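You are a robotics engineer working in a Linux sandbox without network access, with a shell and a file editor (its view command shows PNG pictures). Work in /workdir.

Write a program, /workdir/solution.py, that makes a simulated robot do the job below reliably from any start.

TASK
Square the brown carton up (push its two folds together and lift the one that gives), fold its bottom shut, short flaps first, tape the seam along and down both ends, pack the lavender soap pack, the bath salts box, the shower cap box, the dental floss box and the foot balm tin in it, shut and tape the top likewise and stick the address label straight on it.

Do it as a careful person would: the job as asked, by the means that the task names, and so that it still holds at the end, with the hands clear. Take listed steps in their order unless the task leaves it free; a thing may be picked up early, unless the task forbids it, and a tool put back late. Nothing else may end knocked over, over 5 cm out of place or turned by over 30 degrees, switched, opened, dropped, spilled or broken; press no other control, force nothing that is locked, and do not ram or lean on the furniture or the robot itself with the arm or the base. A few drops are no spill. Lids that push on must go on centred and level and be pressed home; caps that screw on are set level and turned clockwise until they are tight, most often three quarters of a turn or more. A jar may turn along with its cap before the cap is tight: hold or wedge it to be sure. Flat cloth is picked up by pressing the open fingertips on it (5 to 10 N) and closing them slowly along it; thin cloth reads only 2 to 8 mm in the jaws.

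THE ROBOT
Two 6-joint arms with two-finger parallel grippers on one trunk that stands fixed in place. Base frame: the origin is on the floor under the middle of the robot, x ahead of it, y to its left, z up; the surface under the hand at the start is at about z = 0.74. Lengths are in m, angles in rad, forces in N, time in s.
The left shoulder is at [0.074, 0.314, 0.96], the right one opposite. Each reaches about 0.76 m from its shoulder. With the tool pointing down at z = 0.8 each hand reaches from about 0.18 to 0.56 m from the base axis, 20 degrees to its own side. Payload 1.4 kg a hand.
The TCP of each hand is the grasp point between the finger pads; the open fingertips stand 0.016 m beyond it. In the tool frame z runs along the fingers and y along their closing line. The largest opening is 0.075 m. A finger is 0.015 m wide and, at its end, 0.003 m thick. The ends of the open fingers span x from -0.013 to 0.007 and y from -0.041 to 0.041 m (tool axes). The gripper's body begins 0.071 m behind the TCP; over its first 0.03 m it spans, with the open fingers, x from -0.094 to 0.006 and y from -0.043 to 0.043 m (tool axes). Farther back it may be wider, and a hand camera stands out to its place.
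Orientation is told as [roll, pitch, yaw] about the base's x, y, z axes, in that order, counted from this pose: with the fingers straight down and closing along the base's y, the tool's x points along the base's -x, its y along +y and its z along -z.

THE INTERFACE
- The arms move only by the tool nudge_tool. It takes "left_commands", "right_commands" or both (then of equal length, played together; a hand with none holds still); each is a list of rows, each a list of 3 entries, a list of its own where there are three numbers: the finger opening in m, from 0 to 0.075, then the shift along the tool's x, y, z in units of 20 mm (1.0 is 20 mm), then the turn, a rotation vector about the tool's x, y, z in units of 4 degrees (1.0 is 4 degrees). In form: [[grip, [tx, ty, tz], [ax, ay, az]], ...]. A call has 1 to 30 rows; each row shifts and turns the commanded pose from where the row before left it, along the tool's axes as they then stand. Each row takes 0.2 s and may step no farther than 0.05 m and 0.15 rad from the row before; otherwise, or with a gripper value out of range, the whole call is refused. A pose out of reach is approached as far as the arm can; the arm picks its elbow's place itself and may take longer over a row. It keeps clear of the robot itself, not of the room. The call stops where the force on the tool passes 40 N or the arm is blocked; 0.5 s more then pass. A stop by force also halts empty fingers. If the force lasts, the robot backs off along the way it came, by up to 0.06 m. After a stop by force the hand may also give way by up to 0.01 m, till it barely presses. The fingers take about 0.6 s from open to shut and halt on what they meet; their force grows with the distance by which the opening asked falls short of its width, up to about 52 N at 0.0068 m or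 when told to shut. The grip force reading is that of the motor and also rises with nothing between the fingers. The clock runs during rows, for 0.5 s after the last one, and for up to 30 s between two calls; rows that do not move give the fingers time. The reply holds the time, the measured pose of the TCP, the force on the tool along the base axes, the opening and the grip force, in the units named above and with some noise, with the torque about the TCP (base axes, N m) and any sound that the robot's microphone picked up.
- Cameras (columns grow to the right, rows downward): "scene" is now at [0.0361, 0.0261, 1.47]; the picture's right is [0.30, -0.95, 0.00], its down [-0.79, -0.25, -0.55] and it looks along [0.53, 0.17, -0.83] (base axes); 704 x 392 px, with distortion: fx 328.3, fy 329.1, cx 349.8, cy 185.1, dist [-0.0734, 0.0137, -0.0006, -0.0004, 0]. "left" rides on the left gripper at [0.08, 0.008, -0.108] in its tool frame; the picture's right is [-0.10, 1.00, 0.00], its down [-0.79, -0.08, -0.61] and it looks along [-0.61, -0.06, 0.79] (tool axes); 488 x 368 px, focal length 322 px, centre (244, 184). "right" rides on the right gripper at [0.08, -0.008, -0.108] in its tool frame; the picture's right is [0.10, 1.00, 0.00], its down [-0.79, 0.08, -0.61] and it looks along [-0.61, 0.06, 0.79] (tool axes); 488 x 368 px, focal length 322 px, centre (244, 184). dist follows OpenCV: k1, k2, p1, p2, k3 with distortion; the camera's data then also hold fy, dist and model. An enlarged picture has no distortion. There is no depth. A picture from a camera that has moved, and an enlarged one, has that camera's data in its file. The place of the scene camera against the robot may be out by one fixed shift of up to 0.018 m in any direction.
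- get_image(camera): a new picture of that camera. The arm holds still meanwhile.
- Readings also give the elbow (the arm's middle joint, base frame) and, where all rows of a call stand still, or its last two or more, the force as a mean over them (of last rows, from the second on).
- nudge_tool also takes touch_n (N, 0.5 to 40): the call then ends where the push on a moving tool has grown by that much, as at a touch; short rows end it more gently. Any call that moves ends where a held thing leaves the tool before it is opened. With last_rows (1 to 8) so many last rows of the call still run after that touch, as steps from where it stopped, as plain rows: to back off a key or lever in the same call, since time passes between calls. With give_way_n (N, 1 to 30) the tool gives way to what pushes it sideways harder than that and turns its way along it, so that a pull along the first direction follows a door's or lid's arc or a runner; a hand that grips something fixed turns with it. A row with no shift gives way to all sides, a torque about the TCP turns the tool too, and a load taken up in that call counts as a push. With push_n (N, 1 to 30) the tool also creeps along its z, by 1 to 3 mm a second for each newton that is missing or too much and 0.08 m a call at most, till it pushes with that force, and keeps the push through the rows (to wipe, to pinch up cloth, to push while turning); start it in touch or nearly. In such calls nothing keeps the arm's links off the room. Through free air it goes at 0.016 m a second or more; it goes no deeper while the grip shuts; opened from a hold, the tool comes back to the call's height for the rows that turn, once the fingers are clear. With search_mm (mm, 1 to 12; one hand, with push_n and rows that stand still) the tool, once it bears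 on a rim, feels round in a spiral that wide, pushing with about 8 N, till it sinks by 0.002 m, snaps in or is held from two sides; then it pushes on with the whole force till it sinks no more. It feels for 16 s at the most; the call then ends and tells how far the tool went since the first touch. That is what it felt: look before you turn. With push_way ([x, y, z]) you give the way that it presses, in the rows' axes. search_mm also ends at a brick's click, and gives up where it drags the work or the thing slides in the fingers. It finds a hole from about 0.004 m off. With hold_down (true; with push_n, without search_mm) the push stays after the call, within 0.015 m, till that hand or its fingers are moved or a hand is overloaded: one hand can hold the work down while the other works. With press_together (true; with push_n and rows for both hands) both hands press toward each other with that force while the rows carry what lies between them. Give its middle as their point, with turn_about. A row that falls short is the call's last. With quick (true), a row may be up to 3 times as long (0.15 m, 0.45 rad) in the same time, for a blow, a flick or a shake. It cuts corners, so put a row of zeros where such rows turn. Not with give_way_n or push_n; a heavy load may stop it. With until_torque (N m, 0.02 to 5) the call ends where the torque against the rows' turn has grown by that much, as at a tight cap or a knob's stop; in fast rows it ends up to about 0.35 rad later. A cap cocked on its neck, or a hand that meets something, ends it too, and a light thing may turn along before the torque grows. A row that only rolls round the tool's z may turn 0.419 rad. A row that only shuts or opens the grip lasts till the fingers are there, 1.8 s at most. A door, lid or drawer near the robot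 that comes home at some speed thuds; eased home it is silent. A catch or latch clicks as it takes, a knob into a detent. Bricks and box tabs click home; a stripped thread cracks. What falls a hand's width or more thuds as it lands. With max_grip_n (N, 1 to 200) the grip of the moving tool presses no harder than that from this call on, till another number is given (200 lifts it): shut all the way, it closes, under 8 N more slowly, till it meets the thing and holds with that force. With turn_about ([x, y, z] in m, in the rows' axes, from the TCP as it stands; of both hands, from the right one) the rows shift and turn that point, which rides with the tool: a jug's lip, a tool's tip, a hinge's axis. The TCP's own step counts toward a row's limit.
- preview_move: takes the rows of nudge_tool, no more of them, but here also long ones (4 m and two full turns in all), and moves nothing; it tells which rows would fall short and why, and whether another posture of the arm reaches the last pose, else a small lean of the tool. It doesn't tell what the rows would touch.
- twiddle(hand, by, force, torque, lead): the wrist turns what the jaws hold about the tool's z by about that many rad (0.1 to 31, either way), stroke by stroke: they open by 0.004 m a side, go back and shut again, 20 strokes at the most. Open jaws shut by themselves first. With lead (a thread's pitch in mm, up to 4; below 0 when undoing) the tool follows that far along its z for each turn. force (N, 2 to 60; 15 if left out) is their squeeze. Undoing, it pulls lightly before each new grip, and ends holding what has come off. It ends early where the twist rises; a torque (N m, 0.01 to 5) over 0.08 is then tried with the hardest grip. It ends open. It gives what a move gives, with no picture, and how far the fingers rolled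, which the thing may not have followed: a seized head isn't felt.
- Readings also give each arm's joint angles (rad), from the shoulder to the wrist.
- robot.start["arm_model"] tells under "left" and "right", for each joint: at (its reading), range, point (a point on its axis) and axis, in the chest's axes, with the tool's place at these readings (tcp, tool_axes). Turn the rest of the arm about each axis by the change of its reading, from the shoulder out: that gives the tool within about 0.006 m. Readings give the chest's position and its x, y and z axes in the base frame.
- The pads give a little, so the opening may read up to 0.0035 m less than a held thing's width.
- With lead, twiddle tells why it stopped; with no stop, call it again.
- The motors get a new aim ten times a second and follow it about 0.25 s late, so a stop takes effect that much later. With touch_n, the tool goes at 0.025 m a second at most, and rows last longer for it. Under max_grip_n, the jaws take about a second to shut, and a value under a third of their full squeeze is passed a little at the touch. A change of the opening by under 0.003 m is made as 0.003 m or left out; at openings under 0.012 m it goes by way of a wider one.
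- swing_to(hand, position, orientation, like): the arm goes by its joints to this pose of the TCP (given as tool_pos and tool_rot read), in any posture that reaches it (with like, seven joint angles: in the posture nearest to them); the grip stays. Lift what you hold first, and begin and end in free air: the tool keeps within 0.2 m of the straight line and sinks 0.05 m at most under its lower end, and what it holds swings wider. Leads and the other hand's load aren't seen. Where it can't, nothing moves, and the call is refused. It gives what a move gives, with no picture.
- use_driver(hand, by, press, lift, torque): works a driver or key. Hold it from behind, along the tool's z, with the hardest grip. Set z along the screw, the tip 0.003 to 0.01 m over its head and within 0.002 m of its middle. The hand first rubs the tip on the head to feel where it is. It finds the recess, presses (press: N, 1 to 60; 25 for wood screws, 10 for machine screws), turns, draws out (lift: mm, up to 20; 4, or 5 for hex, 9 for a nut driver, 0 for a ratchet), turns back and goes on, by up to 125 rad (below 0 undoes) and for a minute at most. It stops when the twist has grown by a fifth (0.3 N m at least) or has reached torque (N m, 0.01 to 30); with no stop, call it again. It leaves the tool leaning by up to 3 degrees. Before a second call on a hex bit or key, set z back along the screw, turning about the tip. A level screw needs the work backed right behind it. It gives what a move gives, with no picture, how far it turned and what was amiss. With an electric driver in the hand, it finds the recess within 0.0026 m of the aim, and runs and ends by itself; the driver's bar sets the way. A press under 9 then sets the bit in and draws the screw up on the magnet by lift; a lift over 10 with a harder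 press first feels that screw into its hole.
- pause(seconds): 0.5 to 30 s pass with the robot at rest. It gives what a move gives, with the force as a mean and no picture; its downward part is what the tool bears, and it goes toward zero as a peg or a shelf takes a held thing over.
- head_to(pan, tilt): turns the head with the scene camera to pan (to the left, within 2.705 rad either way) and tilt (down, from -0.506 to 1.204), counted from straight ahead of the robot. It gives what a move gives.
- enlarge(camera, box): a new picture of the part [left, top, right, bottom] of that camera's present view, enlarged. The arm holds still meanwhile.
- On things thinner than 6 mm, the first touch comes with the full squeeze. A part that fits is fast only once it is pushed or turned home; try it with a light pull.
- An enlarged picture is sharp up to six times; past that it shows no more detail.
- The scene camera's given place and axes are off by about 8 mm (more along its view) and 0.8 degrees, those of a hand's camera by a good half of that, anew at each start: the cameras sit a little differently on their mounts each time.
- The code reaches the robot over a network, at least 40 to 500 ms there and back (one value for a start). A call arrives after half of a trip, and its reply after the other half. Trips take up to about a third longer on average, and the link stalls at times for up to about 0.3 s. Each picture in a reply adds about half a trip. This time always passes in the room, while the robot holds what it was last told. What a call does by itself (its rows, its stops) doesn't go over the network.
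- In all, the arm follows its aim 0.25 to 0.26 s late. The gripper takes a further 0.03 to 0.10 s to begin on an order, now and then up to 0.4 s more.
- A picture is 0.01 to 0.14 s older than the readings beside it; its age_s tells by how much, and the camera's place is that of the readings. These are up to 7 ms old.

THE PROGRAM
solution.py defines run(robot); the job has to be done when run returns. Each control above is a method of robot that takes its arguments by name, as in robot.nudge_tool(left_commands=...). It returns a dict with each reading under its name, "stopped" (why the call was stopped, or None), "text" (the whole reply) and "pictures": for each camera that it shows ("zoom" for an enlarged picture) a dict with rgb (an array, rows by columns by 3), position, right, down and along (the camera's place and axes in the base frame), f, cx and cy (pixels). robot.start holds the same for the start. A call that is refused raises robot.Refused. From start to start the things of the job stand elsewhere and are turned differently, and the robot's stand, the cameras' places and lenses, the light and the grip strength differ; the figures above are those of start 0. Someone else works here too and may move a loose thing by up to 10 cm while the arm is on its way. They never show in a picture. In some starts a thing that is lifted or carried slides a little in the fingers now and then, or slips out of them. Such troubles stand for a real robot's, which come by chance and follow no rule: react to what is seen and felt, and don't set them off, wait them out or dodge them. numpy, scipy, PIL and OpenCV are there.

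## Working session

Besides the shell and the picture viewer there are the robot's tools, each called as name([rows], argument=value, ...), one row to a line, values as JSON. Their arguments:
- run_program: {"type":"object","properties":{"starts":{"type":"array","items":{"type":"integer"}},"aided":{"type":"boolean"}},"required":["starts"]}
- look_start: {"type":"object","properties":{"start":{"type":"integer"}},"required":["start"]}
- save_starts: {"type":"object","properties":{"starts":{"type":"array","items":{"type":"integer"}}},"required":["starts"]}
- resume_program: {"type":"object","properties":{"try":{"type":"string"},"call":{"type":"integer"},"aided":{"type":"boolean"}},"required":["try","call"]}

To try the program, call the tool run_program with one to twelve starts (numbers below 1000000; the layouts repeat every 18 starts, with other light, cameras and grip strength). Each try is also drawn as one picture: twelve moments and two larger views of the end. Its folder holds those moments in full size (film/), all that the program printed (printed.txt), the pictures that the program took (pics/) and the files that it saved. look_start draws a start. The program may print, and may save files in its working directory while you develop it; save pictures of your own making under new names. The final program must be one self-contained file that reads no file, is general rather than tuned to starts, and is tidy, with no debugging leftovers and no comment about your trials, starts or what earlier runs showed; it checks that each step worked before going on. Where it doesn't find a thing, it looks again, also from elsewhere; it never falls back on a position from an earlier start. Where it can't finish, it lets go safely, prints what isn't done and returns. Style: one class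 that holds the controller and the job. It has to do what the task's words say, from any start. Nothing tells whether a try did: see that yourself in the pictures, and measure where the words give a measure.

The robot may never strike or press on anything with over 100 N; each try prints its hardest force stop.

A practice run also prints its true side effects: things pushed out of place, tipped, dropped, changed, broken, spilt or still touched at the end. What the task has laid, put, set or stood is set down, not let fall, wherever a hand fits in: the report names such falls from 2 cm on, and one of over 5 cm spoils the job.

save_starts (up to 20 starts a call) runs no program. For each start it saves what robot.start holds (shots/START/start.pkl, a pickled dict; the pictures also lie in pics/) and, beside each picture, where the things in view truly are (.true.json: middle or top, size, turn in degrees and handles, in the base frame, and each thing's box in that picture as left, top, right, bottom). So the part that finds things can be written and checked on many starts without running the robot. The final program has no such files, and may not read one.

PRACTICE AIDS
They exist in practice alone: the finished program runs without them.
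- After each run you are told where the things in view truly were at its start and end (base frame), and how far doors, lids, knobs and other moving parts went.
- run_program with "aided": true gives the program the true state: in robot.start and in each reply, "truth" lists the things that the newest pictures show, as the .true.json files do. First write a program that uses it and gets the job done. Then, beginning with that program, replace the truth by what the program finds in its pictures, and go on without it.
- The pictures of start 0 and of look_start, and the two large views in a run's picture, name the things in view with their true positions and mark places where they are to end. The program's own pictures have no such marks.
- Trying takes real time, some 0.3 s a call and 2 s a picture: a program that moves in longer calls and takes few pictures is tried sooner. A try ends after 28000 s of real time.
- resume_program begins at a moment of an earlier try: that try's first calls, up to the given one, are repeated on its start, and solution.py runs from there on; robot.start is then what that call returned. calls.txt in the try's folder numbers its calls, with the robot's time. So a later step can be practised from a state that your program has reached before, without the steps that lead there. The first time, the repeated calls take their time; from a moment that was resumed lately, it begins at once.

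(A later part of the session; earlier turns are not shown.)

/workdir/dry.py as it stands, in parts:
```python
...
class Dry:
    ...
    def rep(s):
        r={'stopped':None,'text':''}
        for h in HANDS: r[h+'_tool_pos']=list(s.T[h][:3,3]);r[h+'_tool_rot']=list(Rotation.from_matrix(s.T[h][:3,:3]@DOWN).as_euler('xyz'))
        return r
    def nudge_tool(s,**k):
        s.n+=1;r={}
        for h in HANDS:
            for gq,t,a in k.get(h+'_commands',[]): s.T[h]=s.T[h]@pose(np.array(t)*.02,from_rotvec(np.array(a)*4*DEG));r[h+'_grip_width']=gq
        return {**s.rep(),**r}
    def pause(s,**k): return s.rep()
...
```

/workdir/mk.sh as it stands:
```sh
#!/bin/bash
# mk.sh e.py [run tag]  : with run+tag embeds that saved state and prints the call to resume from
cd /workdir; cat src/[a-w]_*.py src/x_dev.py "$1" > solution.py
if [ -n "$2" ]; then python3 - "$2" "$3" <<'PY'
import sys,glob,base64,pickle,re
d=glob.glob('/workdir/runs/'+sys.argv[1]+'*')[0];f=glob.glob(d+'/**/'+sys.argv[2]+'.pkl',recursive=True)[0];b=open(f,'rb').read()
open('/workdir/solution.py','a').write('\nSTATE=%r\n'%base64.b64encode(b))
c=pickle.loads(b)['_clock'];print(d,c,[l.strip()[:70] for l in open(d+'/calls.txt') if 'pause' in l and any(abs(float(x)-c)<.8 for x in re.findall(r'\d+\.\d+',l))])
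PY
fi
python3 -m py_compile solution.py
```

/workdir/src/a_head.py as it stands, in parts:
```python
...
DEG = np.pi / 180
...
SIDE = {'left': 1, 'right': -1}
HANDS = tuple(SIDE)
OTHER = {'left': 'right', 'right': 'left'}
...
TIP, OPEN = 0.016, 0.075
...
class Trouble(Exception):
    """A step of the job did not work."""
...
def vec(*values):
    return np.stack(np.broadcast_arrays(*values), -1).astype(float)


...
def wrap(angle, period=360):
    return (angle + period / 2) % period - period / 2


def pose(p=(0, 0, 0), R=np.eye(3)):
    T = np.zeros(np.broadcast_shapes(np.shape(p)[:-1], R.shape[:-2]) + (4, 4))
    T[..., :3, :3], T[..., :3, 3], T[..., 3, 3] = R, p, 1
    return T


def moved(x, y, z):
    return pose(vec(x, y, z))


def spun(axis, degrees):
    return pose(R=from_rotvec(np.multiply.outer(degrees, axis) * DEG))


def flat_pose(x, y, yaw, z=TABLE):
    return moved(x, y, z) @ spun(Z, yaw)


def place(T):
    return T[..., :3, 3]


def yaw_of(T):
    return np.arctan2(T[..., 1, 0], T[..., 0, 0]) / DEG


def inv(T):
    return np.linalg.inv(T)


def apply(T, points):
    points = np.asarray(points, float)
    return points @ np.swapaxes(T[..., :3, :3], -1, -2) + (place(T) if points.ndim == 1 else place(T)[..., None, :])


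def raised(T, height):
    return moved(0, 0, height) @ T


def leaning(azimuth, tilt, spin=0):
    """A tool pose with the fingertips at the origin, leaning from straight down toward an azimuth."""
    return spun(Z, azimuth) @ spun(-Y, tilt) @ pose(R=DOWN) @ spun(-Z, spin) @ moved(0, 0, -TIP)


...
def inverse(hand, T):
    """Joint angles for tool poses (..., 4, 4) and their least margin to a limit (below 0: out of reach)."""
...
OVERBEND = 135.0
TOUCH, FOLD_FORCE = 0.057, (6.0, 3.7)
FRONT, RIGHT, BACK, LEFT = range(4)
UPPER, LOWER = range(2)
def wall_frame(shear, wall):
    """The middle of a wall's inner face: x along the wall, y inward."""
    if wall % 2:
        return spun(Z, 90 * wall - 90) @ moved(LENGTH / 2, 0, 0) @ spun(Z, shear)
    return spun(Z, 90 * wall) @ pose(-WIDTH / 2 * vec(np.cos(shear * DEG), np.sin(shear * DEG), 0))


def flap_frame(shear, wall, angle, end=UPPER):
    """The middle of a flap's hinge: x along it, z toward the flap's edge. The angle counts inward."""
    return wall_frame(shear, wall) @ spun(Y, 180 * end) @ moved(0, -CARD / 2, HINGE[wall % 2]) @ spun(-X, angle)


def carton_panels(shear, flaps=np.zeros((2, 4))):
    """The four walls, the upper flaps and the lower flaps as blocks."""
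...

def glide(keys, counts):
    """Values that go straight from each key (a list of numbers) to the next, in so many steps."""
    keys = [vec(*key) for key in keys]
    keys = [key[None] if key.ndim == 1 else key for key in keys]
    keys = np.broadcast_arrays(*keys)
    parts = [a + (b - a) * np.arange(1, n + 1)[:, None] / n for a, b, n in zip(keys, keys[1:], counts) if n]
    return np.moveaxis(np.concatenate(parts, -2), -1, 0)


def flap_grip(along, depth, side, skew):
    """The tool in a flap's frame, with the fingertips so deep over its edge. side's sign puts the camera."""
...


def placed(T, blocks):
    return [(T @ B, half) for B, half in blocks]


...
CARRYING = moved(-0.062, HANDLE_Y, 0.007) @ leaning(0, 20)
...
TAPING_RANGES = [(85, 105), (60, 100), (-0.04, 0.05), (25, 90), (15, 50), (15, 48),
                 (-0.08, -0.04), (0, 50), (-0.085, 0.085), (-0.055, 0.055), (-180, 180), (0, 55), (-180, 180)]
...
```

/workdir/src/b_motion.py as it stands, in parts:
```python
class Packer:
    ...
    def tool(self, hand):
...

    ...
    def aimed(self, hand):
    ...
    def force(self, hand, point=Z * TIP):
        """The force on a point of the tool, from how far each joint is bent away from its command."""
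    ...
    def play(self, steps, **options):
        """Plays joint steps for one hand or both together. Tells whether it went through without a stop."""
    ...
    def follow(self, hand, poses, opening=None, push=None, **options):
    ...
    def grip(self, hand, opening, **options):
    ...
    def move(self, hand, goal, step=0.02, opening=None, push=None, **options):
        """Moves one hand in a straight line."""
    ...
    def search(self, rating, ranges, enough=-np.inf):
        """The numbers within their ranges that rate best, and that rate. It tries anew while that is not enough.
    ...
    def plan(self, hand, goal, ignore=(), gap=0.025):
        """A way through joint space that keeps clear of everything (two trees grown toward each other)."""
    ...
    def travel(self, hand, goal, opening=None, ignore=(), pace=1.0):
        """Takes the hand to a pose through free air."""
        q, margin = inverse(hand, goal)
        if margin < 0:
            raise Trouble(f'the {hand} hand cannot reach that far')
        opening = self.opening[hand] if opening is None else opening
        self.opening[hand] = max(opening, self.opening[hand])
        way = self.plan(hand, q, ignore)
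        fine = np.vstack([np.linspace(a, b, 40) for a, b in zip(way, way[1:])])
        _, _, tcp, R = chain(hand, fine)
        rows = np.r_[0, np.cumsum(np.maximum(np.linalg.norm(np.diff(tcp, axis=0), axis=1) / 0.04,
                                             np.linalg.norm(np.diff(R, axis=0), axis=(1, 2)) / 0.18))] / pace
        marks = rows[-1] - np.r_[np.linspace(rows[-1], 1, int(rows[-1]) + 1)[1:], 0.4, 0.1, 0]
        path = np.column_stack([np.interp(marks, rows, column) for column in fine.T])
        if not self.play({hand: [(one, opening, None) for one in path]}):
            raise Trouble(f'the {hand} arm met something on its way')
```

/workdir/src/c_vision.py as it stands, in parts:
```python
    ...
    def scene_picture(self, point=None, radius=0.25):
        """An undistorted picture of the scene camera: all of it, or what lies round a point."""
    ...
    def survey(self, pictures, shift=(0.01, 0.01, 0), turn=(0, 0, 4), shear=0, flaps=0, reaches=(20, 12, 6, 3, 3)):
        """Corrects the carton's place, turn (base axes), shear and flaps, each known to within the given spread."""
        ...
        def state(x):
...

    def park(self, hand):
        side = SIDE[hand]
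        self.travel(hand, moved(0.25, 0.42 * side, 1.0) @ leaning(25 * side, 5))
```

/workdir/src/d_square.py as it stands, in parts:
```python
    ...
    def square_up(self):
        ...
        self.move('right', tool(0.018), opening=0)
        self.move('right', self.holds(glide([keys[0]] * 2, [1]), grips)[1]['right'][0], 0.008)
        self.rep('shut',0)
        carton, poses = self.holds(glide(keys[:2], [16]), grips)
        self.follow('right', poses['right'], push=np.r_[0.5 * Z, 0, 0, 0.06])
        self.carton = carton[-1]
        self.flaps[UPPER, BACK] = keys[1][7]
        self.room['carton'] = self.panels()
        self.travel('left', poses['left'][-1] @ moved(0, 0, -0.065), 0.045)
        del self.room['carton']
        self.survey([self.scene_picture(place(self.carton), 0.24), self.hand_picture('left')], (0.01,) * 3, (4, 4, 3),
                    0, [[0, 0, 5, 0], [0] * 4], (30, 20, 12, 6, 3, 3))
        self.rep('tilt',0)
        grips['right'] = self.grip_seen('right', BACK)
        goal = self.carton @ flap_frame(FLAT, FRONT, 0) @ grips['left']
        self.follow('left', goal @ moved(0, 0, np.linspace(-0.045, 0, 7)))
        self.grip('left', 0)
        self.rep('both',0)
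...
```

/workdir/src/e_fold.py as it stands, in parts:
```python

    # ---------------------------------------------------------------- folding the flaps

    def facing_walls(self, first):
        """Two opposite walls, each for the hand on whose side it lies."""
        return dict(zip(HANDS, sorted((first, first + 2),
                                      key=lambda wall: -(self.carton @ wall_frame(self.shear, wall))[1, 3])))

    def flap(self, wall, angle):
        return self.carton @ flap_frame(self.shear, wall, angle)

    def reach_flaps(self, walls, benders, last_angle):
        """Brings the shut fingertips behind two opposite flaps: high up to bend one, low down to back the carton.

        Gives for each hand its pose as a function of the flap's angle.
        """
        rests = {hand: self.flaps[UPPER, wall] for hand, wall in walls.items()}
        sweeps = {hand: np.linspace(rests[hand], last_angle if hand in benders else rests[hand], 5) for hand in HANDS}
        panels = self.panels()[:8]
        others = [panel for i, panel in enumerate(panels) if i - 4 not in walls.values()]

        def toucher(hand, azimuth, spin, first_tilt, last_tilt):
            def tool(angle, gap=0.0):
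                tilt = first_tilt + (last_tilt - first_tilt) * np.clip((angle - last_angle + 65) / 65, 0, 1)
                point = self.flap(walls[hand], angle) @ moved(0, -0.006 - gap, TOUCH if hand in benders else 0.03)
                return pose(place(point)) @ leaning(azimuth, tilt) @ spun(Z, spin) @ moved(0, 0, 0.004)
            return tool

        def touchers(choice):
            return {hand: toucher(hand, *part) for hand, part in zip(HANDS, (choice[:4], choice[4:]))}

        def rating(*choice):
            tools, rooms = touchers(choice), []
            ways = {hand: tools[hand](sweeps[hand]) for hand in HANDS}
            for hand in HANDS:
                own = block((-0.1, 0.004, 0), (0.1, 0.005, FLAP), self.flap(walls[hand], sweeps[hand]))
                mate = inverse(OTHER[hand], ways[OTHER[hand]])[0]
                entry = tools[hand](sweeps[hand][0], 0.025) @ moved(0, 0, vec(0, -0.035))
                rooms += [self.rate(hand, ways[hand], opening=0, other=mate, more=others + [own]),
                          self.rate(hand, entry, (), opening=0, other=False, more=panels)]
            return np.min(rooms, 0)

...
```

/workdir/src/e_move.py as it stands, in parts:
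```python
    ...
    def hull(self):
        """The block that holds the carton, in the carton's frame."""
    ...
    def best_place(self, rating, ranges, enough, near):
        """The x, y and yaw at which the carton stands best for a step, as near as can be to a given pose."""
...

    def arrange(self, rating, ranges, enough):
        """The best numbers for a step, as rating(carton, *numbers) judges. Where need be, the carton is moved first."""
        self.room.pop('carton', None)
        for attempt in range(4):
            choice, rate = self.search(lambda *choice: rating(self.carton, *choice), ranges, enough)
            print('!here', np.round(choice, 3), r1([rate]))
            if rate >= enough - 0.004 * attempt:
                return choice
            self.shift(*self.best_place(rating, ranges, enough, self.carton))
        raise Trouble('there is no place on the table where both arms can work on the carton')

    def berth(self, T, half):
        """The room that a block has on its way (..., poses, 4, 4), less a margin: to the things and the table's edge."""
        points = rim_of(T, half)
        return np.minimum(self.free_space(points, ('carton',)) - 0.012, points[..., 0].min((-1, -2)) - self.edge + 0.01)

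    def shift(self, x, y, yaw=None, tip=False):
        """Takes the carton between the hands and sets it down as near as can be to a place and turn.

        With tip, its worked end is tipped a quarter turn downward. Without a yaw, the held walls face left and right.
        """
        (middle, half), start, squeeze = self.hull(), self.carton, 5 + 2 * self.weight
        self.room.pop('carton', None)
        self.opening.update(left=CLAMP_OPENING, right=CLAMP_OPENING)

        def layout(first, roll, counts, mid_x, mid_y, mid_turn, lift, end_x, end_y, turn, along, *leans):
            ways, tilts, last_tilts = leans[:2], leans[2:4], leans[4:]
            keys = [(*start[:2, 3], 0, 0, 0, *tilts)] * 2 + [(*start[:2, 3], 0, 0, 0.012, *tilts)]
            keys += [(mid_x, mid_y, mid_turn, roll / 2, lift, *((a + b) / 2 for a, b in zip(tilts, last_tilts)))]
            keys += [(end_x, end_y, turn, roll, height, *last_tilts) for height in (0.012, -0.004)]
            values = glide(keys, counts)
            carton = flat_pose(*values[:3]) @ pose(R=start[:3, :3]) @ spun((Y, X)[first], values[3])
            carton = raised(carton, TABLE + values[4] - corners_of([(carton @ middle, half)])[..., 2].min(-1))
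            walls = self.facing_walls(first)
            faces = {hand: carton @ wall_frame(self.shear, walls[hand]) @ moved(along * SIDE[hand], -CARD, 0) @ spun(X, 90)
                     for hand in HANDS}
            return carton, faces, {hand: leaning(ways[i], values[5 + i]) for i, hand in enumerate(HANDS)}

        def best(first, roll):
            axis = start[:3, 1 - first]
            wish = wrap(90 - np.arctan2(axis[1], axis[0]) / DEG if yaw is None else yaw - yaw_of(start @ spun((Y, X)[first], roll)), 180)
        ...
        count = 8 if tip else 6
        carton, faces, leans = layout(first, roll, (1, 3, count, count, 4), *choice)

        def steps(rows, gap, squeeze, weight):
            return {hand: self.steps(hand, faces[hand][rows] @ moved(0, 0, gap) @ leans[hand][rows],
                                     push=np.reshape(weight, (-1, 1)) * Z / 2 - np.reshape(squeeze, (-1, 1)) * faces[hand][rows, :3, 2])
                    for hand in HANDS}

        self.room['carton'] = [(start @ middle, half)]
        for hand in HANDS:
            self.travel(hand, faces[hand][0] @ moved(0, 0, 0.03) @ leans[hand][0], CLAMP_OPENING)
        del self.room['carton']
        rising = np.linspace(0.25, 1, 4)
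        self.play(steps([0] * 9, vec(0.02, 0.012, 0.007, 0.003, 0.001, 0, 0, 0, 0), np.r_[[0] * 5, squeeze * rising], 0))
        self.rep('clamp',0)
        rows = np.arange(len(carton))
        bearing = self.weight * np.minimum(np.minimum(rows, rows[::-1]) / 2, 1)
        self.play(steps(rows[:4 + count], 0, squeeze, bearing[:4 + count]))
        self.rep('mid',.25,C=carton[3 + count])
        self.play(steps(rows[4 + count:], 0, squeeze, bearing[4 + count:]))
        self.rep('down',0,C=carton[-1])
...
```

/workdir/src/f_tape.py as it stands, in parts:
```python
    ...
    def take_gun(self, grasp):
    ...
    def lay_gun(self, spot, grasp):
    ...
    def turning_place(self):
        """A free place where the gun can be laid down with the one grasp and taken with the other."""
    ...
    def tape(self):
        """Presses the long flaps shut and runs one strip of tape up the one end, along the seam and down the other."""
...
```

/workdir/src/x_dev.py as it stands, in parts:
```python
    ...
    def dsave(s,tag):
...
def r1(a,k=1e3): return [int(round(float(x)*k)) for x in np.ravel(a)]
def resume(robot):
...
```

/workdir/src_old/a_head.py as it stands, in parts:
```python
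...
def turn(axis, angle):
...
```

```bash
cd /workdir && cat src/f_tape.py; cat e.py
```

```text
    # ---------------------------------------------------------------- the tape gun

    def take_gun(self, grasp):
        self.travel('right', raised(self.gun @ grasp, 0.075), 0.06)
        self.move('right', self.gun @ grasp, 0.015)
        self.grip('right', 0, max_grip_n=200)
        del self.room['gun']
        self.held['right'] = gun_balls(grasp)
        self.load['right'] = np.r_[0, 0, 3.4, apply(inv(grasp), (0.02, 0, 0.028))]
        self.move('right', raised(self.gun @ grasp, 0.09), 0.015)

    def lay_gun(self, spot, grasp):
        self.travel('right', raised(spot @ grasp, 0.05))
        self.move('right', raised(spot @ grasp, 0.002), 0.01)
        self.load['right'] = None
        self.move('right', spot @ grasp)
        self.grip('right', 0.06)
        self.held['right'], self.gun, self.room['gun'] = None, spot, placed(spot, GUN_BLOCKS)
        self.move('right', raised(spot @ grasp, 0.08))

    def turning_place(self):
        """A free place where the gun can be laid down with the one grasp and taken with the other."""
        def rating(x, y, yaw):
            spot = flat_pose(x, y, yaw)
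            ways = joined(*(raised(spot @ grasp, vec(0, 0.07)) for grasp in (CARRYING, TAPING)))
            points = apply(spot, GUN_BALLS[:, :3])
            room = np.min([self.rate('right', ways, ('tips', 'gun'), opening=0.06, other=False),
                           self.free_space(points, ('gun',)) - 0.02, points[..., 0].min((-1, -2)) - self.edge - 0.02], 0)
            return np.minimum(room, 0.018) - 0.03 * points[..., 1].max((-1, -2))

        (x, y, yaw), rate = self.search(rating, [(0.25, 0.65), (-0.7, -0.25), (-130, 130)])
        print('!park', r1([x, y]), round(yaw), r1([rate]))
        return flat_pose(x, y, yaw)

    def taping_poses(self, carton, press_x, press_tilt, hold_x, hold_y, azimuth, tilt, spin):
        """The seam, and where the left hand first presses the flaps shut and later holds the carton down."""
        seam = seam_of(carton)
        return (seam, seam @ moved(press_x, 0, 0.001) @ leaning(0, press_tilt),
                seam @ moved(hold_x, hold_y, 0.001) @ leaning(azimuth, tilt, spin))

    def taping_rate(self, carton, first, second, change_x, third, fourth, last, *left):
        seam, press, hold = self.taping_poses(carton, *left)
        box = [block((-0.1135, -0.0785, -0.2), (0.1135, 0.0785, 0), seam)]
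        keys = [(0.15, -TAIL, first)] * 2 + [(ROLLED, 0.02, first), (0.105, 0.012, second), (change_x, 0.012, third),
                                             (-0.1135, 0.012, fourth), (-ROLLED, -TAIL - 0.02, last),
                                             (-ROLLED - 0.015, -TAIL - 0.02, CUTTING)]
        gun = gun_at(seam, *glide(keys, (1, 1, 1, 2, 2, 1, 2))) @ TAPING
        presses, holds = raised(press, vec(0, 0.06)), raised(hold, vec(0, 0.025))
        options = dict(ignore=('gun',), opening=HANDLE_WIDTH, held=gun_balls(TAPING))
        holding = inverse('left', holds)[0]
        room = np.min([self.rate('left', joined(presses, holds), ('tips', 'gun'), -HOLD_DOWN * Z, opening=0.05,
                                 other=False, more=box),
                       self.rate('right', gun[:, :5], other=inverse('left', press)[0], **options),
                       self.rate('right', gun[:, 4:5], other=holding[:, 1:], **options),
                       self.rate('right', gun[:, 4:], other=holding[:, :1], **options),
                       self.rate('right', gun[:, 6:8], push=roller_push(seam, vec(-2, 5), vec(-7, -2)), other=False,
                                 **options)], 0)
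        return np.minimum(room, 0.016) - (0.07 * np.abs(left[3]) + 3e-5 * (left[1] + left[5] + np.abs(first - 92)))[:, 0]

    def roller(self, seam):
        return apply(inv(seam) @ self.tool('right') @ inv(TAPING), ROLLER)

    def roll(self, seam, *goal):
        """Takes the roller on to (x, z, pitch, push along x, push along z) and steers it back onto the seam."""
        change = np.abs(vec(*goal) - self.rolling[:5])
        count = int(np.ceil(max(*(change / (0.005, 0.005, 4, 1.5, 1.5)), 1)))
        goal = np.r_[goal, np.clip(self.rolling[5] - 0.7 * self.roller(seam)[1], -0.025, 0.025)]
        x, z, pitch, along, upward, aside = glide([self.rolling, goal], [count])
        self.rolling = goal
        if not self.follow('right', gun_at(seam @ moved(0, aside, 0), x, z, pitch) @ TAPING, 0,
                           roller_push(seam, along, upward)):
            raise Trouble('the tape gun met something')
        self.rollrep(seam)
        return self.roller(seam)

    def tape(self):
        """Presses the long flaps shut and runs one strip of tape up the one end, along the seam and down the other."""
        first, second, change_x, third, fourth, last, *left = self.arrange(self.taping_rate, TAPING_RANGES, 0.002)
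        seam, press, hold = self.taping_poses(self.carton, *left)
        self.room['carton'] = self.panels()
        self.park('left')
        self.take_gun(TAPING)
        self.travel('left', raised(press, 0.08), 0.068)
        self.move('left', raised(press, 0.048), 0.01)
        self.play({'left': [self.steps('left', [raised(press, 0.048 * (1 - k))], 0.068 - 0.034 * k,
                                       -Z * min(HOLD_DOWN, 2 + 26 * k))[0] for k in np.linspace(0, 1, 14)]})
        self.flaps[UPPER, ::2] = 90
        self.survey([self.scene_picture(place(self.carton), 0.22), self.hand_picture('left')], (0.008, 0.008, 0))
        seam, _, hold = self.taping_poses(self.carton, *left)
        self.rep('shut',0)
        self.room['carton'] = self.panels()
        self.rolling = vec(0.15, -TAIL, first, 0, 0, 0)
        self.travel('right', gun_at(seam, *self.rolling[:3]) @ TAPING)
        self.dsave('ready')
        self.run_tape(seam, hold, first, second, change_x, third, fourth, last)

    def run_tape(self, seam, hold, first, second, change_x, third, fourth, last):
        self.roll(seam, ROLLED + 0.01, -TAIL, first, 0, 0)
        self.roll(seam, ROLLED, -TAIL, first, 0, 0)
        self.roll(seam, ROLLED, -TAIL, first, -5, 0)
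        self.roll(seam, ROLLED, -0.035, first, -5, 2)
        self.roll(seam, ROLLED, -0.015, first, -5, 2)
        wall = self.roll(seam, ROLLED, -0.008, first, -2.5, 2)[0]
        for z in np.arange(-0.004, 0.04, 0.004):
            if self.roll(seam, ROLLED, z, first, -2.5, 2)[0] < wall - 0.005:
                break
        self.roll(seam, 0.11, z, first, -2, 0)
        self.roll(seam, 0.105, 0.012, first, -2, -7)
        for x, pitch in glide([(0.105, first), (0.09, second), (change_x, third)], (1, int((0.11 - change_x) / 0.025))).T:
            self.roll(seam, x, 0.012, pitch, -2, -7)
        self.roll(seam, x, 0.012, pitch, 0, -7)
        self.move('left', self.aimed('left'))
        self.move('left', raised(self.aimed('left'), 0.025), 0.008)
        self.rep('off')
        self.travel('left', raised(hold, 0.025), 0.05)
        self.move('left', hold, 0.008)
        self.follow('left', [hold] * 3, push=np.outer(vec(0.3, 0.7, 1), -HOLD_DOWN * Z))
        self.rep('hold')
        for x, pitch in glide([(change_x, third), (-0.095, fourth)], [int((change_x + 0.11) / 0.025)]).T:
            self.roll(seam, x, 0.012, pitch, -2, -7)
        top = self.roll(seam, -0.102, 0.012, fourth, -2, -3)[2]
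        for x in np.arange(-0.106, -0.15, -0.004):
            if self.roll(seam, x, 0.012, fourth, -2, -3)[2] < top - 0.005:
                break
        self.roll(seam, x, -0.004, fourth, 0, -2)
        self.roll(seam, -ROLLED, -0.008, fourth, 5, -2)
        for z, pitch in glide([(-0.008, fourth), (-TAIL - 0.02, last)], [3]).T:
            self.roll(seam, -ROLLED, z, pitch, 5, -2)
        self.dsave('down')
        for pitch in (55, 62, CUTTING):
            self.roll(seam, -ROLLED, z, pitch, 5, -2)
            self.scene_picture(apply(seam, (-0.11, 0, 0)), .15)
        self.roll(seam, -ROLLED - 0.005, z, CUTTING, 0, 0)
        self.roll(seam, -ROLLED - 0.025, z, CUTTING, 0, 0)
        self.roll(seam, -ROLLED - 0.025, z + 0.04, CUTTING, 0, 0)
        self.rep('cut')
def run(robot):
    s=resume(robot)
    s.search=lambda *a:(vec(-25,-9,45,27,55,5,39,30),0)
    walls=s.facing_walls(RIGHT);tools=s.reach_flaps(walls,HANDS,150)
    s.rep('at',.17)
    for a,b in((0,8),(8,16),(16,24),(24,32)):
        A=np.linspace(a,b,4)[1:]
        s.play({h:s.steps(h,tools[h](A),push=s.flap(walls[h],A)[:,:3,1]*3.7*np.clip(A/25,0,1)[:,None]) for h in HANDS})
        s.rep(b,.17)
    s.hand_picture('left');s.hand_picture('right')
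```

View /workdir/start0/pics/000_scene.png

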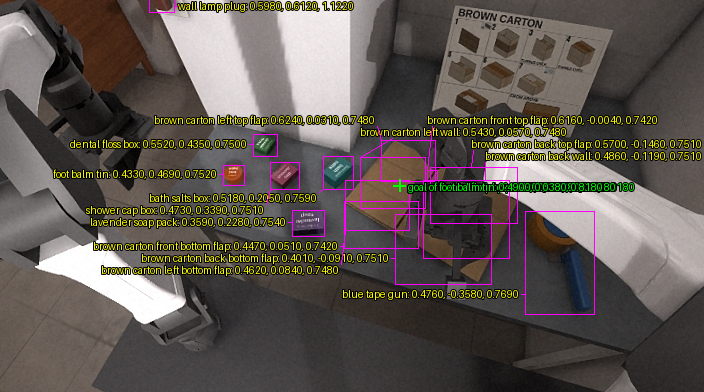

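```bash
cd /workdir
cp src/e_fold.py src_old/e_fold_v2.py
python3 - <<'EOF'
import re
p='/workdir/src/b_motion.py';s=open(p).read()
s=s.replace("""        way = self.plan(hand, q, ignore)
""","""        self.room['carton'] = self.panels()
        way = self.plan(hand, q, ignore)
        del self.room['carton']
""")
open(p,'w').write(s)
p='/workdir/src/d_square.py';s=open(p).read()
s=s.replace("""        self.room['carton'] = self.panels()
        self.travel('left', poses['left'][-1] @ moved(0, 0, -0.065), 0.045)
        del self.room['carton']
""","""        self.travel('left', poses['left'][-1] @ moved(0, 0, -0.065), 0.045)
""")
open(p,'w').write(s)
p='/workdir/src/c_vision.py';s=open(p).read()
s=s.replace("""    def park(self, hand):
        side = SIDE[hand]
        self.travel(hand, moved(0.25, 0.42 * side, 1.0) @ leaning(25 * side, 5))
""","""    def park(self, *hands):
        for hand in hands:
            rest = moved(0.25, 0.42 * SIDE[hand], 1.0) @ leaning(25 * SIDE[hand], 5)
            if np.linalg.norm(place(self.aimed(hand)) - place(rest)) > 0.02:
                self.travel(hand, rest)

    def look_over(self, shear=0, flaps=0):
        \"\"\"Takes both arms out of the view and finds the standing carton anew.\"\"\"
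        self.park(*HANDS)
        share = self.survey([self.scene_picture(place(self.carton), 0.24)], (0.012, 0.012, 0), (0, 0, 5), shear,
                            [np.zeros(4) + flaps, np.zeros(4)], (30, 20, 12, 6, 3, 3))
        self.rep('seen',0)
        if share < 0.6:
            raise Trouble('the carton is not where it should be')
""")
open(p,'w').write(s)
p='/workdir/src/f_tape.py';s=open(p).read()
s=s.replace("        self.room['carton'] = self.panels()\n","")
open(p,'w').write(s)
p='/workdir/src/a_head.py';s=open(p).read()
s=s.replace("TOUCH, FOLD_FORCE = 0.057, (6.0, 3.7)","TOUCH, FOLD_FORCE, FOLD_OPENING, GRIP_DEPTH = 0.057, 3.7, 0.062, 0.027")
s=s.replace('''def glide(keys''','''def folder(carton, hand, angle, first_tilt, last_tilt, gap=0.0):
    """The short flap on a hand's side at an angle, and the tool with both fingertips on its back."""
    hinge = carton @ spun(Z, 180 * (carton[..., 1, 0] * SIDE[hand] < 0)) @ flap_frame(90.0, RIGHT, 0.0)
    tilt = first_tilt + (last_tilt - first_tilt) * np.clip((angle - 85) / 60, 0, 1)
    point = place(spun(-X, angle) @ moved(0, -0.008 - gap, TOUCH))
    return hinge @ spun(-X, angle), hinge @ pose(point) @ leaning(90, tilt) @ moved(0.003, 0, 0.006)


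def glide(keys''')
open(p,'w').write(s)

p='/workdir/src/e_move.py';s=open(p).read()
a=s.index("    def arrange(");b=s.index("    def berth(")
s=s[:a]+'''    def arrange(self, rating, ranges, enough):
        """The best numbers for a step, as rating(carton, *numbers) judges. Where need be, the carton is moved first."""
        for attempt in range(4):
            choice, rate = self.search(lambda *choice: rating(self.carton, *choice), ranges, enough)
            print('!here', np.round(choice, 3), r1([rate]))
            if rate >= enough - 0.003 * attempt:
                return choice
            self.drag(*self.best_place(rating, ranges, enough, self.carton))
        raise Trouble('there is no place on the table where the arms can work on the carton')

    def flap_hold(self, wall, along, side, skew):
        return flap_frame(self.shear, wall, self.flaps[UPPER, wall]) @ flap_grip(along, GRIP_DEPTH, side, skew)

    def take_flap(self, hand, hold):
        self.park(OTHER[hand])
        self.travel(hand, hold @ moved(0, 0, -0.05), 0.036)
        self.move(hand, hold, 0.01)
        self.grip(hand, 0, max_grip_n=200)
        self.rep('grip',0)
        if not 0.001 < self.state[hand + '_grip_width'] < 0.008:
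            raise Trouble('the flap is not between the fingers')

    def leave_flap(self, hand):
        self.grip(hand, 0.024)
        self.move(hand, self.aimed(hand) @ moved(0, 0, -0.048), 0.012)

    def drag(self, x, y, yaw):
        """Takes the carton by a long flap and slides it as near as can be to a place and turn."""
        (middle, half), panels = self.hull(), carton_panels(self.shear, self.flaps)[:8]
        start, height = (*self.carton[:2, 3], yaw_of(self.carton)), self.carton[2, 3]

        def way(counts, mid_x, mid_y, end_x, end_y, turn):
            keys = [start, start, (mid_x, mid_y, start[2] + turn / 2), (end_x, end_y, start[2] + turn)]
            return flat_pose(*glide(keys, counts), height)

        def best(hand, wall):
            def rating(along, side, skew, mid_x, mid_y, end_x, end_y, turn):
                cartons = way((1, 2, 2), mid_x, mid_y, end_x, end_y, turn)
                poses = cartons @ self.flap_hold(wall, along, side, skew)
                others = placed(cartons, panels[4:4 + wall] + panels[5 + wall:])
                room = np.min([self.rate(hand, poses, (), opening=0.03, other=False, more=others),
                               self.rate(hand, poses[:, ::4] @ moved(0, 0, -0.05), (), opening=0.036, other=False),
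                               self.berth(cartons[:, 1:] @ middle, half) + 0.012], 0)
                miss = np.hypot(end_x - x, end_y - y) + 0.002 * np.abs(wrap(start[2] + turn - yaw, 180))
                detour = np.hypot(2 * mid_x - end_x - start[0], 2 * mid_y - end_y - start[1]) + np.abs(along)
                return np.minimum(room, 0.008) - (0.03 * miss + 0.003 * detour + 1e-6 * np.abs(turn))[:, 0]

            spots = [(0.26, 0.54), (-0.3, 0.18)]
            choice, rate = self.search(rating, [(-0.08, 0.08), (-1, 1), (-65, 65)] + spots * 2 + [(-130, 130)])
            return rate, hand, wall, choice

        options = [best(hand, wall) for hand in HANDS for wall in (FRONT, BACK)]
        rate, hand, wall, choice = max(options, key=lambda option: option[0])
        print('!drag', r1([o[0] for o in options],1e4), hand, wall, r1(choice[[0, 3, 4, 5, 6]]), r1(choice[[1, 2, 7]], 1))
        hold, cartons = self.flap_hold(wall, *choice[:3]), way((1, 9, 9), *choice[3:])
        self.take_flap(hand, self.carton @ hold)
        self.follow(hand, raised(cartons, 0.005) @ hold, push=0.5 * self.weight * Z)
        self.carton = cartons[-1]
        self.move(hand, raised(self.carton, -0.001) @ hold)
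        self.leave_flap(hand)
        self.look_over(3, (4, 0, 4, 0))

'''+s[b:]
s=s.replace("        self.room.pop('carton', None)\n","").replace("        self.room['carton'] = [(start @ middle, half)]\n","").replace("        del self.room['carton']\n","")
open(p,'w').write(s)

open('/workdir/src/e_fold.py','w').write('''
    # ---------------------------------------------------------------- folding the flaps

    def facing_walls(self, first):
        """Two opposite walls, each for the hand on whose side it lies."""
        return dict(zip(HANDS, sorted((first, first + 2),
                                      key=lambda wall: -(self.carton @ wall_frame(self.shear, wall))[1, 3])))

    def folding_rate(self, carton, *tilts):
        panels = carton_panels(90.0)
        around, angles = placed(carton, panels[:5] + panels[6:7]), vec(0, 0, 45, 90, 120, 145)
        ways = {hand: raised(folder(carton, hand, angles, *tilts[2 * i:2 * i + 2], 0.025 * np.eye(6)[0])[1], 0.03 * np.eye(6)[0])
                for i, hand in enumerate(HANDS)}
        room = np.minimum(self.rate('left', ways['left'], opening=FOLD_OPENING, other=inverse('right', ways['right'])[0],
                                    more=around),
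                          self.rate('right', ways['right'], opening=FOLD_OPENING, other=False, more=around))
        return np.minimum(room, 0.012) + 0.004 * np.abs(carton[..., 1, 0]).ravel() - 0.004

    def fold_short_flaps(self, peak):
        """Both hands push the short flaps in together, far past level, and hold them till the creases set."""
        choice = self.arrange(self.folding_rate, FOLDING_RANGES, 0.008)
        tilts = dict(zip(HANDS, choice.reshape(2, 2)))
        now, effort = dict.fromkeys(HANDS, 0.0), dict.fromkeys(HANDS, FOLD_FORCE)

        def at(hand, angle, gap=0.0):
            return folder(self.carton, hand, angle, *tilts[hand], gap)

        def sweep(angles, sizes):
            steps = {}
            for hand in HANDS:
                flaps, poses = at(hand, angles[hand])
                steps[hand] = self.steps(hand, poses, push=flaps[:, :3, 1] * sizes[hand][:, None])
            if not self.play(steps):
                raise Trouble('the short flaps jammed')

        for hand in HANDS:
            self.travel(hand, raised(at(hand, 0.0, 0.025)[1], 0.03), FOLD_OPENING)
        self.play({hand: self.steps(hand, raised(at(hand, 0.0, vec(0.025, 0.02, 0.014, 0.008, 0.002))[1],
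                                                 vec(0.015, 0, 0, 0, 0))) for hand in HANDS})
        for _ in range(10):
            angles = {hand: np.linspace(now[hand], min(now[hand] + 28, min(now.values()) + 45, peak), 6)[1:]
                      for hand in HANDS}
            sweep(angles, {hand: effort[hand] * np.clip(angles[hand] / 25, 0, 1) for hand in HANDS})
            for hand in HANDS:
                _, inward, up = apply(inv(at(hand, 0.0)[0]) @ self.tool(hand), (-0.003, 0, 0.01))
                now[hand] = min(wrap(np.arctan2(inward, up) / DEG - 82) + 90, peak)
                felt = -self.force(hand) @ at(hand, now[hand])[0][:3, 1]
                effort[hand] = np.clip(felt, 0.7 * FOLD_FORCE, 1.6 * FOLD_FORCE)
            self.rep(str(r1(list(now.values()),1)),.2*(_ in(0,2)))
            if min(now.values()) > peak - 5:
                break
        self.robot.pause(seconds=8)
        self.rep('held',.2)
        rest = 0.68 * peak - 9
        sweep(dict.fromkeys(HANDS, np.linspace(peak, rest - 12, 10)),
              dict.fromkeys(HANDS, FOLD_FORCE * np.linspace(0.6, -0.3, 10).clip(0)))
        self.play({hand: self.steps(hand, raised(at(hand, rest - 12)[1], vec(0.02, 0.04, 0.06))) for hand in HANDS})
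        self.flaps[UPPER, 1::2], self.shear = rest, 90.0
        self.look_over(2, (6, 0, 6, 0))

    def crease(self, wall):
        """Grips a long flap and bends it in, pressing the carton onto the table."""
        rest = self.flaps[UPPER, wall]
        others = [panel for i, panel in enumerate(carton_panels(self.shear, self.flaps)[:8]) if i != 4 + wall]

        def way(carton, along, side, skew, angle, shares):
            return carton @ flap_frame(self.shear, wall, rest + (angle - rest) * shares) @ flap_grip(along, GRIP_DEPTH, side, skew)

        def hand_rate(hand, carton, *choice):
            poses = way(carton, *choice, np.linspace(0, 1, 4))
            room = np.minimum(self.rate(hand, poses, (), -8 * Z, opening=0.004, other=False, more=placed(carton, others)),
                              self.rate(hand, poses[:, :3] @ moved(0, 0, -0.048), (), opening=0.036, other=False))
            return np.minimum(room, 0.006) + 3e-4 * (choice[3][:, 0] - 78) - 1e-5 * np.abs(choice[2][:, 0])

        def rating(carton, *choice):
            return np.maximum(*(hand_rate(hand, carton, *choice) for hand in HANDS))

        choice = self.arrange(rating, [(-0.085, 0.085), (-1, 1), (-70, 70), (60, 78)], 0.003)
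        hand = max(HANDS, key=lambda hand: hand_rate(hand, self.carton, *choice[:, None, None]))
        along, side, skew, angle = choice
        self.take_flap(hand, way(self.carton, *choice, 0.0))
        hinge = apply(inv(flap_grip(along, GRIP_DEPTH, side, skew)), (along, 0, 0))
        axis = (self.carton @ wall_frame(self.shear, wall))[:3, 0]

        def pushes(presses, torques):
            return np.array([np.r_[-press * Z, hinge, -torque * axis] for press, torque in zip(presses, torques)])

        shares = np.linspace(0, 1, 16)
        self.follow(hand, way(self.carton, *choice, shares), push=pushes([8] * 16, np.minimum(2 * shares, 0.4)))
        self.robot.pause(seconds=6)
        self.rep('bent',.2)
        self.flaps[UPPER, wall], easing = 0.68 * angle - 9, np.linspace(0.7, 0, 8)
        shares = np.linspace(1, (self.flaps[UPPER, wall] - rest) / (angle - rest), 8)
        self.follow(hand, way(self.carton, *choice, shares), push=pushes(8 * easing, 0.4 * easing))
        self.leave_flap(hand)
        self.look_over(0, (6, 0, 6, 0))
''')
p='/workdir/src/a_head.py';s=open(p).read()
s=s.replace("FRONT, RIGHT, BACK, LEFT = range(4)","FOLDING_RANGES = [(52, 65), (12, 32)] * 2\nFRONT, RIGHT, BACK, LEFT = range(4)")
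open(p,'w').write(s)
EOF
cat > e.py <<'EOF'
def run(robot):
    s=resume(robot);s.edge=.18;s.weight=1.0;s.room.pop('carton',None)
    s.look_over(5,(6,0,8,0))
    s.fold_short_flaps(150)
    s.dsave('short')
    s.drag(*s.best_place(s.taping_rate,TAPING_RANGES,.006,s.carton))
    s.crease(FRONT);s.crease(BACK)
    s.dsave('long')
EOF
./mk.sh e.py 060 stand && time python3 dry.py 7
```

```text
/workdir/runs/060_start7 128.0 ['60 128.0 s pause']
0.0 C[426,39,742]y-92t0 LW=2 RW=2 
!here [56.743 18.689 52.    22.688] [-273]
!there [ 0.396 -0.047 90.428 58.949 21.823 59.761 23.608] [11]
!drag [77, 77, 76, 74] left 2 [-15, 413, -65, 395, -49] [-1, 57, -65]
grip l[8,95,94]F[-1,0,-1]w0.0 r[52,396,134]F[1,0,-1]w40.0 C[426,39,742]y-92t0 LW=2 RW=2 

 "/workdir/solution.py", line 1493, in run
    s.fold_short_flaps(150)
    ~~~~~~~~~~~~~~~~~~^^^^^ "/workdir/solution.py", line 1057, in fold_short_flaps
    choice = self.arrange(self.folding_rate, FOLDING_RANGES, 0.008) "/workdir/solution.py", line 1162, in arrange
    self.drag(*self.best_place(rating, ranges, enough, self.carton))
    ~~~~~~~~~^^^^^^^^^^^^^^^^^^^^^^^^^^^^^^^^^^^^^^^^^^^^^^^^^^^^^^^ "/workdir/solution.py", line 1210, in drag
    self.take_flap(hand, self.carton @ hold)
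    ~~~~~~~~~~~~~~^^^^^^^^^^^^^^^^^^^^^^^^^^ "/workdir/solution.py", line 1175, in take_flap
    raise Trouble('the flap is not between the fingers')
<run_path>.Trouble: the flap is not between the fingers

real	0m4.787s
user	0m4.796s
sys	0m0.116s
```

```bash
cd /workdir && sed -i "s/r\[h+'_grip_width'\]=gq/r[h+'_grip_width']=max(gq,.003)/" dry.py && time python3 dry.py 7
```

```text
dry ok 53 calls
!here [56.743 18.689 52.    22.688] [-273]
!there [ 0.396 -0.047 90.428 58.949 21.823 59.761 23.608] [11]
!drag [77, 77, 76, 74] left 2 [-15, 413, -65, 395, -49] [-1, 57, -65]
!here [64.505 19.638 52.    24.198] [12]
!there [  0.426  -0.054 157.058  86.312  74.505   0.017  89.82   43.129  47.031  -0.044  33.324  -0.046   0.052 -81.623  43.687 158.684] [9]
!drag [78, 77, 77, 71] left 0 [-2, 418, -61, 424, -53] [1, 50, 65]
!here [ 0.085  0.378 68.952 76.177] [5]
!here [-0.073 -0.285 70.    72.944] [-2]
!there [  0.439  -0.051 142.929  -0.085  -0.837  70.     76.018] [4]
!drag [77, 78, 77, 78] right 2 [7, 428, -63, 439, -51] [-1, 19, -15]
!here [-0.085 -0.077 70.    76.042] [4]
real	0m19.576s
user	0m19.677s
sys	0m0.088s
```

resume_program(try="060_start7", call=60, aided=true)

```text
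start 7: the program ran to its end; ended at 327 s after 70 calls; force stops 0; side effects: none; picture: runs/063_start7/film.png
truly, at the start (base frame, m): brown carton middle [0.426, 0.039, 0.742], turned -92.0 degrees; lavender soap pack middle [0.353, 0.226, 0.754], turned 92.0 degrees; brown carton inside top [0.381, 0.041, 0.818], turned -92.0 degrees; bath salts box middle [0.33, 0.336, 0.759], turned 92.0 degrees; shower cap box middle [0.433, 0.288, 0.751], turned -112.0 degrees; dental floss box middle [0.385, 0.445, 0.75], turned 28.0 degrees; foot balm tin middle [0.248, 0.269, 0.752], turned 164.0 degrees; address label middle [0.635, -0.202, 0.815], turned -69.0 degrees; blue tape gun middle [0.433, -0.408, 0.769], turned -7.0 degrees; brown carton left bottom flap middle [0.342, 0.078, 0.748], turned to 0.0 degrees (shut 90.0, open 0.0); brown carton right bottom flap middle [0.333, -0.142, 0.744], turned to -0.0 degrees (shut 90.0, open 0.0); brown carton left wall middle [0.427, 0.074, 0.748], turned to 2.0 degrees (shut 90.0, open 0.0); brown carton front bottom flap middle [0.337, 0.043, 0.742], turned to 0.0 degrees (shut 90.0, open 0.0); brown carton right wall middle [0.418, -0.146, 0.744], turned to 2.0 degrees (shut 90.0, open 0.0); brown carton back bottom flap middle [0.331, -0.107, 0.751], turned to 0.0 degrees (shut 90.0, open 0.0); brown carton back wall middle [0.419, -0.111, 0.751], turned to 178.0 degrees (shut 90.0, open 0.0)
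truly, at the end (base frame, m): brown carton middle [0.482, -0.035, 0.866], turned 152.0 degrees; lavender soap pack middle [0.353, 0.226, 0.754], turned 92.0 degrees; brown carton inside top [0.446, -0.103, 0.911], turned 152.0 degrees; bath salts box middle [0.33, 0.336, 0.759], turned 92.0 degrees; shower cap box middle [0.433, 0.288, 0.751], turned -112.0 degrees; dental floss box middle [0.385, 0.445, 0.75], turned 28.0 degrees; foot balm tin middle [0.248, 0.269, 0.752], turned 164.0 degrees; address label middle [0.635, -0.202, 0.815], turned -69.0 degrees; blue tape gun middle [0.433, -0.408, 0.769], turned -7.0 degrees; wall lamp plug middle [0.498, 0.612, 1.122], turned -90.0 degrees; brown carton back bottom flap middle [0.419, -0.146, 0.945], turned to 43.2 degrees (shut 90.0, open 0.0); brown carton back wall middle [0.406, -0.169, 0.866], turned to 91.3 degrees (shut 90.0, open 0.0); brown carton back top flap middle [0.407, -0.168, 0.778], turned to 1.4 degrees (shut 90.0, open 0.0); brown carton right bottom flap middle [0.379, -0.067, 0.914], turned to 89.5 degrees (shut 90.0, open 0.0); brown carton left bottom flap middle [0.509, -0.136, 0.914], turned to 88.9 degrees (shut 90.0, open 0.0); brown carton right wall middle [0.346, -0.049, 0.866], turned to 88.7 degrees (shut 90.0, open 0.0)
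truly, parts that move: brown carton left bottom flap turns from 90 (shut) to 0 (open) degrees: 0 at the start, 0 to 147.2 on the way, 88.9 at the end; brown carton right bottom flap turns from 90 (shut) to 0 (open) degrees: -0 at the start, -0 to 148.3 on the way, 89.5 at the end; brown carton left wall turns from 90 (shut) to 0 (open) degrees: 2 at the start, 2 to 92.9 on the way, 87.5 at the end; brown carton front bottom flap turns from 90 (shut) to 0 (open) degrees: 0 at the start, -1 to 74.8 on the way, 41.1 at the end; brown carton right wall turns from 90 (shut) to 0 (open) degrees: 2 at the start, 2 to 92.9 on the way, 88.7 at the end; brown carton back bottom flap turns from 90 (shut) to 0 (open) degrees: 0 at the start, -23.5 to 76.9 on the way, 43.2 at the end; brown carton back wall turns from 90 (shut) to 0 (open) degrees: 178 at the start, 87.1 to 178 on the way, 91.3 at the end; brown carton back top flap turns from 90 (shut) to 0 (open) degrees: -1.3 at the start, -1.3 to 1.4 on the way, 1.4 at the end
7.2 LTF=-0.8 LW=90.1 RBF=148.3 RTF=0.9 RW=90.1 
!survey [395, -53, 866] [93, 90] [1, 93, -22, 93, 0, 0, 0, 0] [94] front [472, -49, 866]
seen l[480,123,133]F[0,0,-1]w61.7 r[-358,162,133]F[0,0,-1]w61.6 BBF=-21.1 C[477,-50,866]y93t90 LBF=89 LTF=-0.8 LW=90.1 RW=90.1 
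!there [  0.429  -0.089 153.721  92.07   97.136   0.043  88.037  47.921  46.943  -0.077  20.939  -0.014   0.053 -81.765  43.282 166.323] [9]
!drag [77, 77, 76, 70] left 2 [-11, 422, -90, 429, -90] [-1, 65, 60]
grip l[10,95,96]F[-2,0,0]w2.6 r[-358,164,132]F[0,0,-2]w61.6 BBF=-22.3 C[474,-55,867]y92t90 FBF=-1 LBF=88.9 LW=89.7 RBF=89.6 RW=89.7 
!survey [428, -96, 866] [152, 88] [0, 93, -22, 93, 0, 0, 0, 0] [96] front [467, -30, 866]
seen l[401,-372,131]F[0,0,-2]w23.6 r[7,369,132]F[0,0,-2]w61.6 BBF=-22.8 C[473,-30,866]y152t90 LBF=88.7 RBF=89.5 RW=87.5 
!here [  0.085  -0.912 -52.702  74.626] [4]
grip l[401,-372,132]F[0,0,-1]w23.6 r[82,-77,95]F[0,-1,-1]w2.5 BBF=-22.8 C[473,-30,866]y152t90 FBF=-0.8 LBF=88.7 RBF=89.5 RTF=0.9 RW=87.4 
!cmdgap [244, 162, 7] crease 1125
bent l[401,-372,132]F[0,0,-1]w23.6 r[83,-31,60]F[0,0,6]w2.5 BBF=-22.8 C[471,-32,867]y152t90 FBF=74.8 FTF=-0.9 LBF=89.3 RBF=89.5 RTF=0.9 RW=87.5 
!survey [428, -99, 866] [152, 88] [40, 93, -22, 93, 0, 0, 0, 0] [97] front [467, -33, 866]
seen l[402,-375,132]F[0,0,-1]w23.6 r[4,367,133]F[0,0,0]w23.5 BBF=-22.8 BTF=0.9 C[472,-33,866]y152t90 LBF=88.9 RBF=89.5 RW=87.4 
!here [-0.077 -1.    70.    78.   ] [2]
!there [  0.438  -0.094 152.268  -0.085  -0.664  66.425  76.331] [5]
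!drag [77, 78, 78, 78] left 2 [22, 431, -102, 439, -96] [-1, 58, 1]
grip l[-18,92,96]F[0,0,0]w2.7 r[4,367,133]F[0,0,0]w23.5 BBF=-22.2 BTF=0.9 C[472,-33,867]y152t90 FBF=41.1 LBF=88.9 LW=87.4 RBF=89.5 RW=87.4 
!survey [438, -99, 866] [152, 87] [40, 93, -21, 93, 0, 0, 0, 0] [94] front [478, -33, 866]
seen l[412,-370,133]F[0,0,-1]w23.6 r[13,372,133]F[0,0,1]w23.5 BBF=-22.2 BTF=0.6 C[483,-33,866]y152t90 LBF=88.9 RBF=89.5 RW=87.5 
!here [-0.085 -0.767 66.314 76.489] [5]
!cmdgap [94, 152, 5] travel 700
grip l[88,92,94]F[-1,0,0]w2.7 r[13,373,134]F[0,0,1]w23.5 BBF=-22.2 BTF=0.6 C[483,-33,867]y152t90 FBF=41.1 LBF=88.9 RBF=89.5 RTF=0.9 RW=87.6 
bent l[90,29,58]F[2,-1,8]w2.7 r[13,373,134]F[0,0,1]w23.5 BBF=76.9 C[483,-34,866]y151t90 FBF=41.1 LBF=88.9 RBF=89.5 RTF=0.9 RW=88.8 
!survey [438, -101, 866] [152, 87] [41, 93, 41, 93, 0, 0, 0, 0] [94] front [478, -35, 866]
seen l[415,-369,130]F[0,0,-3]w23.6 r[12,372,134]F[0,0,1]w23.5 BBF=43.2 BTF=1.4 C[482,-35,866]y152t90 LBF=88.9 RBF=89.5 RW=88.7
```

```bash
cd /workdir
cat > e.py <<'EOF'
def run(robot):
    s=resume(robot)
    spot=s.turning_place();s.take_gun(CARRYING);s.lay_gun(spot,CARRYING);s.tape()
    s.dsave('taped')
EOF
./mk.sh e.py 063 long && time python3 dry.py 7
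```

```text
/workdir/runs/063_start7 327.2 ['130 327.2 s pause']
dry ok 75 calls
!park [364, -415] 32 [29]
!here [ 91.148  61.405   0.047  90.     49.247  45.085  -0.053  40.096   0.006   0.046 -58.924  44.457  71.419] [10]
real	0m2.998s
user	0m3.027s
sys	0m0.107s
```

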